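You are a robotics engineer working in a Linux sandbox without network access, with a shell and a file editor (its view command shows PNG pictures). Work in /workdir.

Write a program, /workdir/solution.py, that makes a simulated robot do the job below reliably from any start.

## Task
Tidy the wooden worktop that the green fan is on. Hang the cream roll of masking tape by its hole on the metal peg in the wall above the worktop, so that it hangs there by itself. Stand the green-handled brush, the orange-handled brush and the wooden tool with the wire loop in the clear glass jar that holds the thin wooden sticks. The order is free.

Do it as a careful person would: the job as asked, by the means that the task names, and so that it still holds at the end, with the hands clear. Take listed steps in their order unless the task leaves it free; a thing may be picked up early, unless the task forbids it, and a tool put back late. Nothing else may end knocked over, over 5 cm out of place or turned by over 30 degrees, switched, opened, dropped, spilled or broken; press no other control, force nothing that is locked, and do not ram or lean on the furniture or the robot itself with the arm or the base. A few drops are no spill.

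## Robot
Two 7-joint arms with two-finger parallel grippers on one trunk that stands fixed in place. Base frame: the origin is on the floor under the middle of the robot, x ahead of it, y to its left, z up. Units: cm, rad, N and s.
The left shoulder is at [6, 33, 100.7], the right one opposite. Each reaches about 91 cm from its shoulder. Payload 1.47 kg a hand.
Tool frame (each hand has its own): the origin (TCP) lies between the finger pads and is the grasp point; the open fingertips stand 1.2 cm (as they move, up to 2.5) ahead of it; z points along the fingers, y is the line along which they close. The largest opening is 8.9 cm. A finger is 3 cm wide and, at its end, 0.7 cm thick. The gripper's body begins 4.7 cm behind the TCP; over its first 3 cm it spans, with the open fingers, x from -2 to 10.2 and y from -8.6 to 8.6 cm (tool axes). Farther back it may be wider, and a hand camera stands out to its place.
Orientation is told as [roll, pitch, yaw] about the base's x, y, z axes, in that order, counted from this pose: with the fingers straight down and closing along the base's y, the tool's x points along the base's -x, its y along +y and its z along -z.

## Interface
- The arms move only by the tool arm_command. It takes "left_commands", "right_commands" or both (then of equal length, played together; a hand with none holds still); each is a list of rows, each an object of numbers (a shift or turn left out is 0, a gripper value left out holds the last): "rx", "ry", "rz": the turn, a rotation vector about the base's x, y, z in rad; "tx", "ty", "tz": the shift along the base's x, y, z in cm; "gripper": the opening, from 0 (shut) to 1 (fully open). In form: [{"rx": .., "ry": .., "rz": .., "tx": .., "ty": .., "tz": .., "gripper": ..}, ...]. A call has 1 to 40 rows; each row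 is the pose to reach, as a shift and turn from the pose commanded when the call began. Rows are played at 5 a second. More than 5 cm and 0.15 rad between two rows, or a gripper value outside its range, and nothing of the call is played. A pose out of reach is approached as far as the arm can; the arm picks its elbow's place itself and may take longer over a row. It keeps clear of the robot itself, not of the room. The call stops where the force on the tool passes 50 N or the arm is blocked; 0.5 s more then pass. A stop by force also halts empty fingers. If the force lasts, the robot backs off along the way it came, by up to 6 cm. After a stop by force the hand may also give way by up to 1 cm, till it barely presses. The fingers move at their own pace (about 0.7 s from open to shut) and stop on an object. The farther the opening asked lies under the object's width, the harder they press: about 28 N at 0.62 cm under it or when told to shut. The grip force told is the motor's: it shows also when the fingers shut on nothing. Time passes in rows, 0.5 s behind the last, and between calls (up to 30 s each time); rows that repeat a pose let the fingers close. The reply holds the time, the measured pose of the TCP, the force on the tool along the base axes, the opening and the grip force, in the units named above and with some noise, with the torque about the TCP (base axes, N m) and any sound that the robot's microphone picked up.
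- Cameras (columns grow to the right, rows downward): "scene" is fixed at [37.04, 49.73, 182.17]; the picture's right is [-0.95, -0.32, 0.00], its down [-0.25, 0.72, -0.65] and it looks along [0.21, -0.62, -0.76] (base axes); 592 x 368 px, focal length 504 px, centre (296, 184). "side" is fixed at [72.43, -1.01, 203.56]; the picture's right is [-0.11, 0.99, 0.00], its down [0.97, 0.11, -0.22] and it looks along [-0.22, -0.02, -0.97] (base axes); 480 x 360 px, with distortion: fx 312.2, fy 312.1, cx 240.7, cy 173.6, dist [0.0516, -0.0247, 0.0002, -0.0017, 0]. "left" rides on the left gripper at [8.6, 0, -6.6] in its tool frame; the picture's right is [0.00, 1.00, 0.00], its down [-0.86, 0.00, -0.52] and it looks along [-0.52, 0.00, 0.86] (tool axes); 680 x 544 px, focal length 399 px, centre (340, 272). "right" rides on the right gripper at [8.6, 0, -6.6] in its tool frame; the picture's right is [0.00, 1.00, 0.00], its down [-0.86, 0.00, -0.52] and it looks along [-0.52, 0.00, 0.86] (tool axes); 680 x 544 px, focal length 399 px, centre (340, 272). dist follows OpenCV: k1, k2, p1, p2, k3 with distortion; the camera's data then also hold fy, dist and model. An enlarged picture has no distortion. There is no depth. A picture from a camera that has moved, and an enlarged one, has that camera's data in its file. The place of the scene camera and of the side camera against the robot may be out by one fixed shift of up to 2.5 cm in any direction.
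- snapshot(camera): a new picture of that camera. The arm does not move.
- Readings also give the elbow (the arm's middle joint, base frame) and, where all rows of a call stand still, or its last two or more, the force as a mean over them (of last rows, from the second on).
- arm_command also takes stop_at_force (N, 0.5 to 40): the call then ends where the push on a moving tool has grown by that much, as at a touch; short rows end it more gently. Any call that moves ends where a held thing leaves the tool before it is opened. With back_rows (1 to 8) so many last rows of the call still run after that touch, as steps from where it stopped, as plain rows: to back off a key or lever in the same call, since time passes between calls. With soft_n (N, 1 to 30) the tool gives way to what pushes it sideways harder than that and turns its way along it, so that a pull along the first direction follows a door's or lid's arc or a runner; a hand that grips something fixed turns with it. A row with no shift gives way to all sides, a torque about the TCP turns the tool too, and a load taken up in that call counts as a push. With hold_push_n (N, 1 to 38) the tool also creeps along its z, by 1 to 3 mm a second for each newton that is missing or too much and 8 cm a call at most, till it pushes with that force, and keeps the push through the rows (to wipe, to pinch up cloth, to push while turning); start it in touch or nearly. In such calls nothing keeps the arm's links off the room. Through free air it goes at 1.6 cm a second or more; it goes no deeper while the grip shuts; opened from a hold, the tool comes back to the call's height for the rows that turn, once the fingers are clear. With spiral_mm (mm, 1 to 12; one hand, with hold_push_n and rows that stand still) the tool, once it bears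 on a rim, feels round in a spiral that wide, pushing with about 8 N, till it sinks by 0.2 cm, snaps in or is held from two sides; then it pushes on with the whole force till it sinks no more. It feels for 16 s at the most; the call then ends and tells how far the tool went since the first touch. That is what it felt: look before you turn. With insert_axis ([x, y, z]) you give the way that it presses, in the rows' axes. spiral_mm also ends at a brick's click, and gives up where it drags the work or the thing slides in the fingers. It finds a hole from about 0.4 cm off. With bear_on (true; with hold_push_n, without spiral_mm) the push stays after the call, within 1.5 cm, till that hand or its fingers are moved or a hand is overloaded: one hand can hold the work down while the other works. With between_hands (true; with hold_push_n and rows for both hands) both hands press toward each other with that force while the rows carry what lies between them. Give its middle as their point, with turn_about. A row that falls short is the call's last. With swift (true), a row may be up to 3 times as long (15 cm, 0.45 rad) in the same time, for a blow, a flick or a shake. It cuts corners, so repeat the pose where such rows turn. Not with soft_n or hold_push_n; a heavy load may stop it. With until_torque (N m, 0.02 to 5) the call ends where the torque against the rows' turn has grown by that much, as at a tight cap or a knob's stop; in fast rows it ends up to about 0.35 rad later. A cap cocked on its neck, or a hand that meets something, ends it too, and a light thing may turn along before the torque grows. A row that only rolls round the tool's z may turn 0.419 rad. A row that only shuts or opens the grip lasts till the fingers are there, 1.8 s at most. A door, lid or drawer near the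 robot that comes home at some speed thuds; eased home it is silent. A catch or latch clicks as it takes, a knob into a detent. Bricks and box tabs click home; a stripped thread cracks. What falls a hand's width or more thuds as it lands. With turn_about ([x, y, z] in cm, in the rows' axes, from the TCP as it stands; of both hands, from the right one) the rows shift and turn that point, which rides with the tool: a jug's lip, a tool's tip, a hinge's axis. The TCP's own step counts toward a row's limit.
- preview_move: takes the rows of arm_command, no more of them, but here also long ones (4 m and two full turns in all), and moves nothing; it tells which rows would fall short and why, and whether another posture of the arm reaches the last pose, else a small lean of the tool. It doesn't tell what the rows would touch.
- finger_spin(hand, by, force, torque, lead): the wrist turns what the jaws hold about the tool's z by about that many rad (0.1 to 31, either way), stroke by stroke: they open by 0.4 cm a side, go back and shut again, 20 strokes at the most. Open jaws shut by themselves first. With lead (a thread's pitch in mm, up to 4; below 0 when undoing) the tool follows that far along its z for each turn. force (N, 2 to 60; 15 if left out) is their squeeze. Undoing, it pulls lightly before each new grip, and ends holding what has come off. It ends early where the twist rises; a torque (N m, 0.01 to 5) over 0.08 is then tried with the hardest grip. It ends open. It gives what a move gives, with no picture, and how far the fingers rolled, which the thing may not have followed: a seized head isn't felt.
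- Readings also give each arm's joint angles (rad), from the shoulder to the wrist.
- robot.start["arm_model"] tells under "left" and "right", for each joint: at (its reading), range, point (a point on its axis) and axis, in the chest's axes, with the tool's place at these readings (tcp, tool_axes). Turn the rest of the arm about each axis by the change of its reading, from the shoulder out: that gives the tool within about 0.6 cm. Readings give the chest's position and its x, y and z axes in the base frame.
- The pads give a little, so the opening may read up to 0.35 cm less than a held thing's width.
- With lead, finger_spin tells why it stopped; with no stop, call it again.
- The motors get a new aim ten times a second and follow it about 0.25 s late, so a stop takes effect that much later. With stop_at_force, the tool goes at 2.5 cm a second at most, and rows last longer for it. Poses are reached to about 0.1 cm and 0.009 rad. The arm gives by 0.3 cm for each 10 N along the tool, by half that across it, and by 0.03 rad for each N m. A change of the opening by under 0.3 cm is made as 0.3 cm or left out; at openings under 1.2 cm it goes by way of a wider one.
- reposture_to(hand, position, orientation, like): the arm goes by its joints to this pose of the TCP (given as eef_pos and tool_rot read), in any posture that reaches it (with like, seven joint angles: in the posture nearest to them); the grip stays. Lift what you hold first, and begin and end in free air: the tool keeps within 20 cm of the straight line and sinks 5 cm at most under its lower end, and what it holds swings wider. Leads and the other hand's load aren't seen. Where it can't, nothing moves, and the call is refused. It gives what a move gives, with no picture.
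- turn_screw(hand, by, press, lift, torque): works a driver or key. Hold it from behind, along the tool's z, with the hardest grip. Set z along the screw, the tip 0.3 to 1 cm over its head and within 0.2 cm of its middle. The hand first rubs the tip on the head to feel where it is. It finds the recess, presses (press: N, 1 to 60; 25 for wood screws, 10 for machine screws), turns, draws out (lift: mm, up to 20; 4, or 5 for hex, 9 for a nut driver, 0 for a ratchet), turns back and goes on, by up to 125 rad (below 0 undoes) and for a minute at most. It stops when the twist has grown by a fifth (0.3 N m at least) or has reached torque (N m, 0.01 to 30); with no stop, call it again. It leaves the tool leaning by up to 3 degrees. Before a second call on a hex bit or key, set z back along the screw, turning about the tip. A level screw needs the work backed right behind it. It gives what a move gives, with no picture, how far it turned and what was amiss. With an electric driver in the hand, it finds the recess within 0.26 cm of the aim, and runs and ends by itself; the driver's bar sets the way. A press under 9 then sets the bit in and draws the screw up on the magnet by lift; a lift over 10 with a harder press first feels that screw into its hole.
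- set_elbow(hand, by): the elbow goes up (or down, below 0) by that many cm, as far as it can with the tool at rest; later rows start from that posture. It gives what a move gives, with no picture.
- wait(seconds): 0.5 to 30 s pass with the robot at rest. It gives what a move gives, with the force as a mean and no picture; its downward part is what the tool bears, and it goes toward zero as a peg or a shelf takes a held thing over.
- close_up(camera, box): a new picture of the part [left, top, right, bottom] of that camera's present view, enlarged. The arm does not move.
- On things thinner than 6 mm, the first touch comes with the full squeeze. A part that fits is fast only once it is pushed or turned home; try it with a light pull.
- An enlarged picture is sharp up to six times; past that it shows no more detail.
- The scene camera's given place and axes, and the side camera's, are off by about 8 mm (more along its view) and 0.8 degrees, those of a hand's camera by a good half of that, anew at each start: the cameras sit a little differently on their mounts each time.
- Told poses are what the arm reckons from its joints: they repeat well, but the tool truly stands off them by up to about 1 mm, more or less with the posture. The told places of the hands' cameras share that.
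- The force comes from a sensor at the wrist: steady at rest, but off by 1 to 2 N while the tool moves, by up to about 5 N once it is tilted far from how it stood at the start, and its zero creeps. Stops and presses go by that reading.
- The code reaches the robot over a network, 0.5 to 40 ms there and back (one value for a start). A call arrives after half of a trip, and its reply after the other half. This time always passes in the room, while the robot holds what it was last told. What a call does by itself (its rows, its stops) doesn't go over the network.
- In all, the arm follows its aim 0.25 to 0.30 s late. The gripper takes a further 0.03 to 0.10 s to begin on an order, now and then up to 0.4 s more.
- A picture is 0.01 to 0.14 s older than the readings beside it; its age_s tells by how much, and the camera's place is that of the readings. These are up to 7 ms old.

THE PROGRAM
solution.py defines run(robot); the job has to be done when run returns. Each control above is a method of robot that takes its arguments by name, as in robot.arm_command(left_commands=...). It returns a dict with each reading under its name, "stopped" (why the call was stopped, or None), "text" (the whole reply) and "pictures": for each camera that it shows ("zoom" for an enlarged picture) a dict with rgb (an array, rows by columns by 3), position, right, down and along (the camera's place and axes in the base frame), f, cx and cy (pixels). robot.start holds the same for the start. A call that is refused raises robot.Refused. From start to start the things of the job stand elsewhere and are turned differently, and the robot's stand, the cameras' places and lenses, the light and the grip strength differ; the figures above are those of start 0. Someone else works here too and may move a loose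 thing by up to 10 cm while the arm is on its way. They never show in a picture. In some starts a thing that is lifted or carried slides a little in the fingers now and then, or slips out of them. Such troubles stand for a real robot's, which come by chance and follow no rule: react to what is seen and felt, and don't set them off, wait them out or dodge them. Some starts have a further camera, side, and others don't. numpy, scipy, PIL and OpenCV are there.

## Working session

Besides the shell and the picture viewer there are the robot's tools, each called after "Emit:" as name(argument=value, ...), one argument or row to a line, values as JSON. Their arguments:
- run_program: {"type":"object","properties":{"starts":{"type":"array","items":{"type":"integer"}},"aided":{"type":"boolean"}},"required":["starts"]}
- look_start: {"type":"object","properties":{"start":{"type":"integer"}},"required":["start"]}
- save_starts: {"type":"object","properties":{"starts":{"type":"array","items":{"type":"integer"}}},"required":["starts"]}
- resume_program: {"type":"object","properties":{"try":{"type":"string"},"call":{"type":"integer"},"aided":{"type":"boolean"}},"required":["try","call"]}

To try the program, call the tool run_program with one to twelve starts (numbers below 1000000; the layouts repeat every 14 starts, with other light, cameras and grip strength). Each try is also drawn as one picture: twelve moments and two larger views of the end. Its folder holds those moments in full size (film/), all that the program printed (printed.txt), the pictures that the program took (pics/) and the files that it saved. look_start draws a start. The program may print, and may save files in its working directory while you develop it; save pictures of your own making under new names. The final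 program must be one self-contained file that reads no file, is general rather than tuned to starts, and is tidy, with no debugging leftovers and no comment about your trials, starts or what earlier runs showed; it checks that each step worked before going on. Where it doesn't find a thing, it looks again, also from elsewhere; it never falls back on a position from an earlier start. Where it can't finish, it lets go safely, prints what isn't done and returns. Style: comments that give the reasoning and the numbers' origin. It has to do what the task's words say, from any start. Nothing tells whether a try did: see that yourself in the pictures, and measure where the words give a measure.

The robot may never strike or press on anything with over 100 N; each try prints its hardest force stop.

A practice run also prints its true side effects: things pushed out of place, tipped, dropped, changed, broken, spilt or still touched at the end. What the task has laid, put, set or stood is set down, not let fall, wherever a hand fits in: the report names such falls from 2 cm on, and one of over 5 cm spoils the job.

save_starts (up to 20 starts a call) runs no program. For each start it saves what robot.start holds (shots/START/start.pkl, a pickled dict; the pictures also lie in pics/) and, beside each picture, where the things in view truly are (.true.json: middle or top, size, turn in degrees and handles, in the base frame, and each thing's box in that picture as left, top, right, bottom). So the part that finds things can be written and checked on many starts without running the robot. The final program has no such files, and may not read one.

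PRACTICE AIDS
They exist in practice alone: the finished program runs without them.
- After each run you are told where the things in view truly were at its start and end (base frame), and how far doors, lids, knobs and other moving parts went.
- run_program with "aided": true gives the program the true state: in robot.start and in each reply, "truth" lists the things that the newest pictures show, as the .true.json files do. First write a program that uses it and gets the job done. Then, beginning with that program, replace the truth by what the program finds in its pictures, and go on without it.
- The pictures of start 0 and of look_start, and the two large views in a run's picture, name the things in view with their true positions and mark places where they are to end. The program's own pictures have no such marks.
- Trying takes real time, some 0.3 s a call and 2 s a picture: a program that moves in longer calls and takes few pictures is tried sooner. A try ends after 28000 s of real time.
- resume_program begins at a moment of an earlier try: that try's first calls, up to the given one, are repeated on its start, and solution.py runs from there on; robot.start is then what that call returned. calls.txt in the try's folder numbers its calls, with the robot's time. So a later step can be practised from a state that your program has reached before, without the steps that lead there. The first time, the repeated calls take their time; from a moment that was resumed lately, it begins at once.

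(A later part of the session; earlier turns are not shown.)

```bash
cd /workdir && sed -n 1,420p solution.py
```

```text
import collections
import contextlib
import functools
import itertools

import cv2
import numpy as np
from scipy import ndimage
from scipy.optimize import least_squares, minimize
from scipy.spatial import ConvexHull
from scipy.spatial.transform import Rotation

# ---------------------------------------------------------------------------
# Geometry. Lengths are in cm; a pose is (position, 3x3 matrix of the tool's axes).
# ---------------------------------------------------------------------------

UP = np.array([0.0, 0.0, 1.0])
FINGERS_DOWN = np.diag([-1.0, 1.0, -1.0])    # the tool's axes at roll = pitch = yaw = 0
FULL_OPENING = 8.9
CAMERA_AT = np.array([8.6, 0.0, -6.6])       # the hand camera in the tool frame
CAMERA_AXES = np.array([[0.0, -0.855, -0.518], [1.0, 0.0, 0.0], [0.0, -0.518, 0.855]])


def unit(v):
    return np.asarray(v, float) / np.linalg.norm(v)


def heading(angle):
    """Level unit vector(s) at this angle from the base's x."""
    return np.stack([np.cos(angle), np.sin(angle), np.zeros_like(angle)], -1)


def bearing(v):
    return np.arctan2(v[1], v[0])


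def wrap(angle):
    return (angle + np.pi) % (2 * np.pi) - np.pi


def turn(vector):
    return Rotation.from_rotvec(vector).as_matrix()


def turn_between(a, b):
    """Rotation vector, in base axes, that takes the axes a to the axes b."""
    return Rotation.from_matrix(b @ a.T).as_rotvec()


def axes(z, x):
    """Right-handed axes with this z, and x as near to the given one as can be."""
    z = unit(z)
    x = unit(x - z * np.dot(x, z))
    return np.column_stack([x, np.cross(z, x), z])


def camera_pose(eye, target, side):
    """Tool pose that aims the hand camera from eye at target, the camera on that side of the hand."""
    along = unit(target - eye)
    down = -axes(along, side)[:, 0]
    tool = Rotation.from_matrix(np.column_stack([np.cross(down, along), down, along]) @ CAMERA_AXES.T).as_matrix()
    return eye - tool @ CAMERA_AT, tool


def fingertip(opening):
    """How far the fingertips stand ahead of the TCP. They swing on 5.5 cm links, which gives the
    stated 1.2 cm when fully open and 2.55 cm when nearly shut."""
    return np.sqrt(5.5 ** 2 - (opening / 2 - 0.82) ** 2) - 2.94


def finger_parts(opening):
    """Corners of the convex parts of both fingers, in the tool frame (measured in side views)."""
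    half, tip = opening / 2, fingertip(opening)
    swing = np.arcsin((half - 0.82) / 5.5) + 0.48
    elbow = (3.5 + 5.3 * np.sin(swing), -9.1 + 5.3 * np.cos(swing))
    outlines = [  # half width along x, outline in y and z
        (1.5, [(half, tip), (half + 0.7, tip), (half + 0.7, tip - 4.1), (half, tip - 4.1)]),              # pad
        (0.9, [(half, tip - 0.6), (half + 1.4, tip - 0.6), (half + 1.4, tip - 4.1), (half, tip - 4.1)]),  # rib
        (1.5, [(half + 0.1, tip - 3.9), (half + 1.9, tip - 3.9), (2.7, -7.6), (1.3, -7.6)]),              # inner link
        (0.7, [(half + 1.9, tip - 4.2), elbow, (5.0, -7.6), (half + 0.5, tip - 5.2)]),                    # outer link
    ]
    return [np.array([(x, side * y, z) for x in (-width, width) for y, z in outline])
            for side in (-1, 1) for width, outline in outlines]


class View:
    """One picture of the hand camera, and the geometry to go between pixels and the base frame."""

    def __init__(self, picture, tool_pose, opening, mount):
        self.rgb = np.ascontiguousarray(picture["rgb"])
        self.f, self.centre = picture["f"], np.array([picture["cx"], picture["cy"]]) - 0.5
        self.told_eye = np.array(picture["position"], float)
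        self.told_axes = np.column_stack([picture["right"], picture["down"], picture["along"]])
        self.tool_pose, self.opening = tool_pose, opening
        self.set_mount(mount)

    def set_mount(self, mount):
        """mount: how the camera truly sits against its told place (turn and shift, camera axes)."""
        self.axes = self.told_axes @ turn(mount[:3])
        self.eye = self.told_eye + self.told_axes @ mount[3:]

    def project(self, points):
        seen = (np.asarray(points) - self.eye) @ self.axes
        return self.centre + self.f * seen[..., :2] / np.maximum(seen[..., 2:], 1e-3)

    def rays(self, pixels):
        flat = (np.asarray(pixels, float) - self.centre) / self.f
        rays = np.concatenate([flat, np.ones_like(flat[..., :1])], -1) @ self.axes.T
        return rays / np.linalg.norm(rays, axis=-1, keepdims=True)

    def on_level(self, pixels, z):
        rays = self.rays(pixels)
        return self.eye + rays * (z - self.eye[2]) / np.minimum(rays[..., 2:], -1e-3)

    def sample(self, image, points, outside=0.0):
        """Values of an image of this view's size where the points show."""
        pixels = self.project(points).astype(np.float32)
        count = pixels[..., 0].size
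        # remap takes at most 32767 rows and columns, so the points are laid out 1024 to a row.
        sheet = np.resize(pixels, (-(-count // 1024), 1024, 2))
        values = cv2.remap(np.asarray(image, np.float32), sheet, None, cv2.INTER_LINEAR, borderValue=(outside,) * 4)
        return values.reshape((-1,) + image.shape[2:])[:count].reshape(pixels.shape[:-1] + image.shape[2:])

    def unhidden(self, margin=5):
        """1 where the fingers do not hide the room, with a margin in pixels."""
        position, tool = self.tool_pose
        mask = np.ones(self.rgb.shape[:2], np.uint8)
        for part in finger_parts(self.opening):
            cv2.fillConvexPoly(mask, cv2.convexHull(self.project(position + part @ tool.T).astype(np.int32)), 0)
        return cv2.erode(mask, np.ones((2 * margin + 1,) * 2, np.uint8))


def grid(centre, reach, step, z):
    """Level square of points round a centre: rows run along y, columns along x."""
    steps = np.arange(-round(reach / step), round(reach / step) + 1) * step
    x, y = np.meshgrid(centre[0] + steps, centre[1] + steps)
    return np.stack([x, y, np.full_like(x, z)], -1)


def meet(eye_a, rays_a, eye_b, rays_b):
    """Where pairs of rays pass closest, and by how much they miss each other there."""
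    cos = np.sum(rays_a * rays_b, -1, keepdims=True)
    along_a, along_b = (rays_a @ (eye_b - eye_a))[..., None], (rays_b @ (eye_b - eye_a))[..., None]
    spread = np.maximum(1 - cos ** 2, 1e-9)
    a = eye_a + rays_a * (along_a - cos * along_b) / spread
    b = eye_b + rays_b * (cos * along_a - along_b) / spread
    return (a + b) / 2, np.linalg.norm(a - b, axis=-1)


# ---------------------------------------------------------------------------
# The worktop's level and the camera's true mount, from the wood's own grain and stains.
# ---------------------------------------------------------------------------

def features(gray, mask):
    points, descriptors = cv2.SIFT_create(3000, contrastThreshold=0.01).detectAndCompute(gray, mask)
    return np.array([p.pt for p in points]).reshape(-1, 2), descriptors


def matches(a, b):
    """Pixels of the features that two pictures clearly share (Lowe's ratio test)."""
    if min(len(a[0]), len(b[0])) < 2:
        return np.zeros((0, 2)), np.zeros((0, 2))
    pairs = [m for m, runner_up in cv2.BFMatcher().knnMatch(a[1], b[1], k=2) if m.distance < 0.8 * runner_up.distance]
    return a[0][[m.queryIdx for m in pairs]], b[0][[m.trainIdx for m in pairs]]


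def rough_top(first, second):
    """Middle of the level surface that fills most of two views taken a short step apart, or None."""
    pixels = matches(*(features(cv2.cvtColor(v.rgb, cv2.COLOR_RGB2GRAY), v.unhidden(40)) for v in (first, second)))
    points, miss = meet(first.eye, first.rays(pixels[0]), second.eye, second.rays(pixels[1]))
    # Only what lies within the arms' reach counts: that leaves out the floor.
    points = points[(miss < 0.5) & (np.linalg.norm(points - first.eye, axis=1) < 95)]
    company = np.abs(points[:, 2, None] - points[:, 2]) < 1.0
    if len(points) == 0 or company.sum(1).max() < 40:
        return None
    level = points[company[company.sum(1).argmax()]]
    return np.append(np.percentile(level[:, :2], [3, 97], axis=0).mean(0), np.median(level[:, 2]))


def calibrate(views, middle):
    """The mount and the worktop's height at which all views put its marks in the same places.
    Returns them with those marks, or None if the views do not agree."""
    ground, step = grid(middle, 40, 0.1, middle[2]), 0.1
    found = []
    for view in views:
        flat = view.sample(cv2.cvtColor(view.rgb, cv2.COLOR_RGB2GRAY), ground).astype(np.uint8)
        found.append(features(flat, (view.sample(view.unhidden(40), ground) > 0.99).astype(np.uint8)))
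    links = []
    for i, j in itertools.combinations(range(len(views)), 2):
        a, b = (ground[0, 0] + np.pad(p * step, ((0, 0), (0, 1))) for p in matches(found[i], found[j]))
        near = np.linalg.norm(a - b, axis=1) < 4.0      # the stated errors shift a mark by less than this
        links.append((views[i], views[i].project(a[near]), views[j], views[j].project(b[near])))

    def places(guess):
        for view in views:
            view.set_mount(guess[:6])
        return (np.concatenate([a.on_level(pixels, guess[6]) for a, pixels, _, _ in links]),
                np.concatenate([b.on_level(pixels, guess[6]) for _, _, b, pixels in links]))

    def misfit(guess):
        return np.subtract(*places(guess))[:, :2].ravel()

    guess = np.append(np.zeros(6), middle[2])
    if misfit(guess).size < 200:
        return None
    for tolerance in (0.5, 0.15, 0.05):     # marks on things that stand up drop out as this shrinks
        guess = least_squares(misfit, guess, loss="cauchy", f_scale=tolerance, x_scale=[0.02] * 3 + [1] * 4).x
    a, b = places(guess)
    marks = a[np.linalg.norm(a - b, axis=1) < 0.15]
    return (guess[:6], guess[6], marks) if len(marks) >= 100 else None


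# ---------------------------------------------------------------------------
# The worktop and what stands on it. Sizes and colours were measured in the hand camera's pictures.
# ---------------------------------------------------------------------------

def cylinder(start, along, radius):
    angles = np.linspace(0, 2 * np.pi, 16, endpoint=False)
    ring = radius * heading(angles) @ axes(along, np.roll(along, 1)).T + start
    return np.concatenate([ring, ring + along])


def block(low, high):
    return np.array(list(itertools.product(*zip(low, high))), float)


# Things that must not be touched: their tone against the wood, the convex parts that show that
# tone, and further parts; all from the middle of the foot. They stand square to the worktop.
FIXTURES = {
    "fan": ((0.15, -0.40, -0.19),
            [cylinder((0, 0, 0), (0, 0, 1.8), 6.4), cylinder((-2.7, 0, 13.5), (5.1, 0, 0), 8.7)],
            [cylinder((2, 0, 13.5), (4.5, 0, 0), 3.3), block((-4.8, -2, 0), (5.5, 2, 3.3)),
             block((-2, -2, 0), (5.5, 2, 11))]),
    "drawers": ((-0.45, -0.33, -0.37),
                [block((-6, -10.4, 0), (6, 10.4, 9.8))],
                [block((-6.5, -10.4, 0), (-6, 10.4, 9.8))]
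                + [block((-8.1, y - 1.3, 0.8), (-6, y + 1.3, 7.0)) for y in (-6.8, 0, 6.8)]),
    "timer": ((-0.9, 1.1, -0.1),
              [cylinder((0, 0, 3.8), (0, 0, 1.7), 3.0)],
              [cylinder((0, 0, 0), (0, 0, 6.2), 3.3)]),
}


class Solid:
    """A convex obstacle."""

    def __init__(self, corners):
        self.corners, self.faces = corners, np.unique(ConvexHull(corners).equations.round(6), axis=0)

    def clearance(self, points):
        """Least distance to the points; near edges and corners it errs on the low side."""
        return (points @ self.faces[:, :3].T + self.faces[:, 3]).max(-1).min(-1)


def tones(rgb):
    """Log of green, of red/green and of green/blue: light and colour cast only add constants to these."""
    log = np.log(rgb.astype(np.float32) + 4)
    return np.stack([log[..., 1], log[..., 0] - log[..., 1], log[..., 1] - log[..., 2]], -1)


def outline(view, parts):
    """1 where these convex parts show in the view."""
    mask = np.zeros(view.rgb.shape[:2], np.uint8)
    for corners in parts:
        if np.min((corners - view.eye) @ view.axes[:, 2]) > 0.5:
            pixels = np.clip(view.project(corners), -3e4, 3e4) * 16
            cv2.fillConvexPoly(mask, cv2.convexHull(pixels.round().astype(np.int32)), 1, shift=4)
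    return mask


def best_near(score, guess, steps):
    """Values near the guess with the highest score, and that score. steps: a first stride for each."""
    guess, steps = np.asarray(guess, float), np.asarray(steps, float)
    simplex = np.vstack([np.zeros(len(guess)), np.eye(len(guess))])
    found = minimize(lambda u: -score(guess + u * steps), simplex[0], method="Nelder-Mead",
                     options={"initial_simplex": simplex, "xatol": 0.02, "fatol": np.inf})
    return guess + found.x * steps, -found.fun


def peak(values, points):
    return points[np.unravel_index(values.argmax(), values.shape)]


def flat_picture(views, ground):
    """Median tone of a level grid over the views that show it (0 where none does), and where any does."""
    valid = np.array([v.sample(v.clear, ground) > 0.99 for v in views])[..., None]
    ranked = np.sort(np.where(valid, [v.sample(v.tone, ground) for v in views], np.inf), axis=0)
    count = valid.sum(0)
    pair = [np.take_along_axis(ranked, np.maximum(rank, 0)[None], 0)[0] for rank in ((count - 1) // 2, count // 2)]
    return np.where(count > 0, (pair[0] + pair[1]) / 2, 0).astype(np.float32), count[..., 0] > 0


class Worktop:
    """Height, edges and tone of the worktop, and the obstacles on it."""

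    def __init__(self, views, z, marks):
        self.z, self.solids = z, {}
        self.wood = np.median(np.concatenate([v.sample(tones(v.rgb), marks)[v.sample(v.unhidden(), marks) > 0.99]
                                              for v in views]), axis=0)
        # The wood's marks give most of its extent; the edges proper come once the fixtures are known.
        self.low, self.high = np.percentile(marks[:, :2], [2, 98], axis=0) + [[-4], [4]]
        self.find_fixtures([self.adopt(v) for v in views])
        self.find_edges([self.adopt(v) for v in views])

    @property
    def middle(self):
        return np.append((self.low + self.high) / 2, self.z)

    def adopt(self, view):
        """Give a view its tones against the wood, and a mask of where no finger or fixture is in the way."""
        hiding = [solid.corners for name in FIXTURES for solid in self.solids.get(name, [])]
        view.tone, view.clear = tones(view.rgb) - self.wood, view.unhidden() * (1 - outline(view, hiding))
        return view

    def holds(self, points, margin=0.0):
        """Which points lie over the worktop, at least margin from its edges."""
        flat = np.asarray(points)[..., :2]
        return np.all((flat > self.low + margin) & (flat < self.high - margin), axis=-1)

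    def find_fixtures(self, views):
        for name, (tone, shown, further) in FIXTURES.items():
            offs = [v.tone - np.array(tone, np.float32) for v in views]
            tolerance = 0.07 + 0.2 * np.linalg.norm(tone[1:])
            masks = [(np.hypot(off[..., 1], off[..., 2]) < tolerance) & (np.abs(off[..., 0]) < 0.6) for off in offs]
            ground = grid(self.middle, 36, 0.5, self.z + np.mean(shown[0][:, 2]))
            votes = ndimage.gaussian_filter(np.mean([v.sample(m, ground) for v, m in zip(views, masks)], 0), 4)
            # Pixels of its tone speak for an outline that takes them in, all others a little against.
            gains = [((m - 0.3) * v.clear).astype(np.float32) for v, m in zip(views, masks)]

            def cover(foot):
                parts = [part + np.append(foot, self.z) for part in shown]
                return sum(float(gain[outline(v, parts) > 0].sum()) for v, gain in zip(views, gains))

            foot, score = best_near(cover, peak(votes * self.holds(ground), ground)[:2], (2, 2))
            if score > 0:
                self.solids[name] = [Solid(part + np.append(foot, self.z)) for part in shown + further]

    def find_edges(self, views):
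        """Each edge is the first line, going outward, along which the wood ends or the tone jumps."""
        ground = grid(self.middle, 45, 0.25, self.z)
        flat, inside = flat_picture(views, ground)[0], self.holds(ground, 5)
        for axis, (sheet, places) in enumerate([(flat[inside.any(1)], ground[0, 1:-1, 0]),
                                                (flat[:, inside.any(0)].swapaxes(0, 1), ground[1:-1, 0, 1])]):
            foreign = np.linalg.norm(sheet[:, 1:-1] * (0.2, 1, 1), axis=-1) > 0.22
            jumps = np.linalg.norm((sheet[:, 2:] - sheet[:, :-2]) * (0.5, 1, 1), axis=-1) > 0.12
            # The median keeps a brush that lies along a line from counting as the end of the wood.
            edges = places[(ndimage.median_filter(foreign.mean(0), 9) > 0.25) | (jumps.mean(0) > 0.6)]
            self.low[axis] = np.max(edges[edges < self.low[axis] + 5], initial=self.low[axis] - 8)
            self.high[axis] = np.min(edges[edges > self.high[axis] - 5], initial=self.high[axis] + 15)


# ---------------------------------------------------------------------------
# The three tools. Places along a tool count from its foot, the end of the handle.
# ---------------------------------------------------------------------------

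GREY = np.array([0.0, -0.22, -0.27])     # the tone of anything colourless against the wood
# A tool in plain view scores 0.65 to 0.9, half hidden about 0.35. Cord and grain score up to 0.43.
TOOL_PLAIN, TOOL_SEEN, TOOL_GLIMPSED = 0.58, 0.48, 0.2
TOOL_STANDS = 0.3       # behind the glass it scores 0.3 to 0.65


class Tool:
    """Shape and colour of a tool: a coloured handle, then a colourless head (ferrule, bristles)."""

    def __init__(self, name, tone, contrast, handle, head, length, radii, pinch):
        self.name, self.tone, self.contrast = name, np.array(tone), contrast
        self.handle, self.head, self.length = handle, head, length
        self.radii = radii      # at the foot, half way along the handle, at its end, at the head's end
        self.pinch = pinch      # where it is held for the jar: on the ferrule, so that most of it hangs below

    def radius(self, along):
        return np.interp(along, (0, self.handle / 2, self.handle, self.head), self.radii)

    def unlikeness(self, tone):
        """How far each tone is from the handle's and from the head's. Brightness counts less, for shadows.
        Nothing colourless passes for a handle, however pale: that rules out the fan's cord."""
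        handle = np.linalg.norm((tone - self.tone) * (0.4, 1, 1), axis=-1) / self.contrast
        head = np.linalg.norm((tone - GREY) * (0.1, 1, 1), axis=-1) / 0.2
        return np.stack([np.maximum(handle, 3.5 - 3 * head), head], -1).astype(np.float32)


TOOLS = [
    # The pale handle's tone is set brighter than it is, so that it stands out in glare as in shade.
    Tool("wire loop tool", (0.8, -0.08, -0.05), 0.15, 7.75, 9.45, 11.45, (0.27, 0.45, 0.36, 0.3), pinch=8.8),
    Tool("green brush", (-0.4, -0.6, 0.04), 0.35, 12.05, 15.7, 16.05, (0.14, 0.29, 0.29, 0.2), pinch=12.7),
    Tool("orange brush", (0.0, 0.35, 0.5), 0.3, 12.05, 15.7, 16.05, (0.14, 0.29, 0.29, 0.2), pinch=12.7),
]


def tool_points(tool, place):
    return np.linspace(place[0], place[0] + tool.length * place[1], 12)


class ToolMatch:
    """Scores a place of a tool in some views: the share of it that stands out in its own colours."""

    def __init__(self, tool, views):
        self.views, self.images = views, [np.dstack([tool.unlikeness(v.tone), v.clear]) for v in views]
        self.along = np.arange(-1.45, tool.head, 0.1)
        radius = tool.radius(self.along)[:, None]
        self.across = np.hstack([radius * (-0.7, 0, 0.7), radius + (0.12, 0.3), -radius - (0.12, 0.3)])
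        # The handle's colour just beyond its ends counts against a place: that pins it lengthwise.
        on_handle, on_head = (self.along > 0) & (self.along < tool.handle), self.along > tool.handle
        beyond = ~on_handle & (self.along < tool.handle + 1.5)
        self.weights = np.column_stack([(on_handle - 0.7 * beyond) / on_handle.sum(), on_head / on_head.sum()])
        self.lengths = np.array([tool.handle, tool.head - tool.handle]) / tool.head

    def __call__(self, foot, direction):
        return float(self.shares(foot, direction) @ self.lengths)

    def shares(self, foot, direction):
        """The scores of the handle and of the head."""
        axis = foot + self.along[:, None] * direction
        found, seen = 0, 0
        for view, image in zip(self.views, self.images):
            side = unit(np.cross(direction, view.eye - foot))
            values = view.sample(image, axis[:, None] + self.across[..., None] * side)
            flanks = np.minimum(values[:, 3:5, :2].mean(1), values[:, 5:, :2].mean(1))
            inside, clear = values[:, :3, :2].mean(1), values[..., 2:].min(1) > 0.99
            found = found + clear * np.tanh(1.5 * np.maximum(flanks - inside, -0.05))
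```

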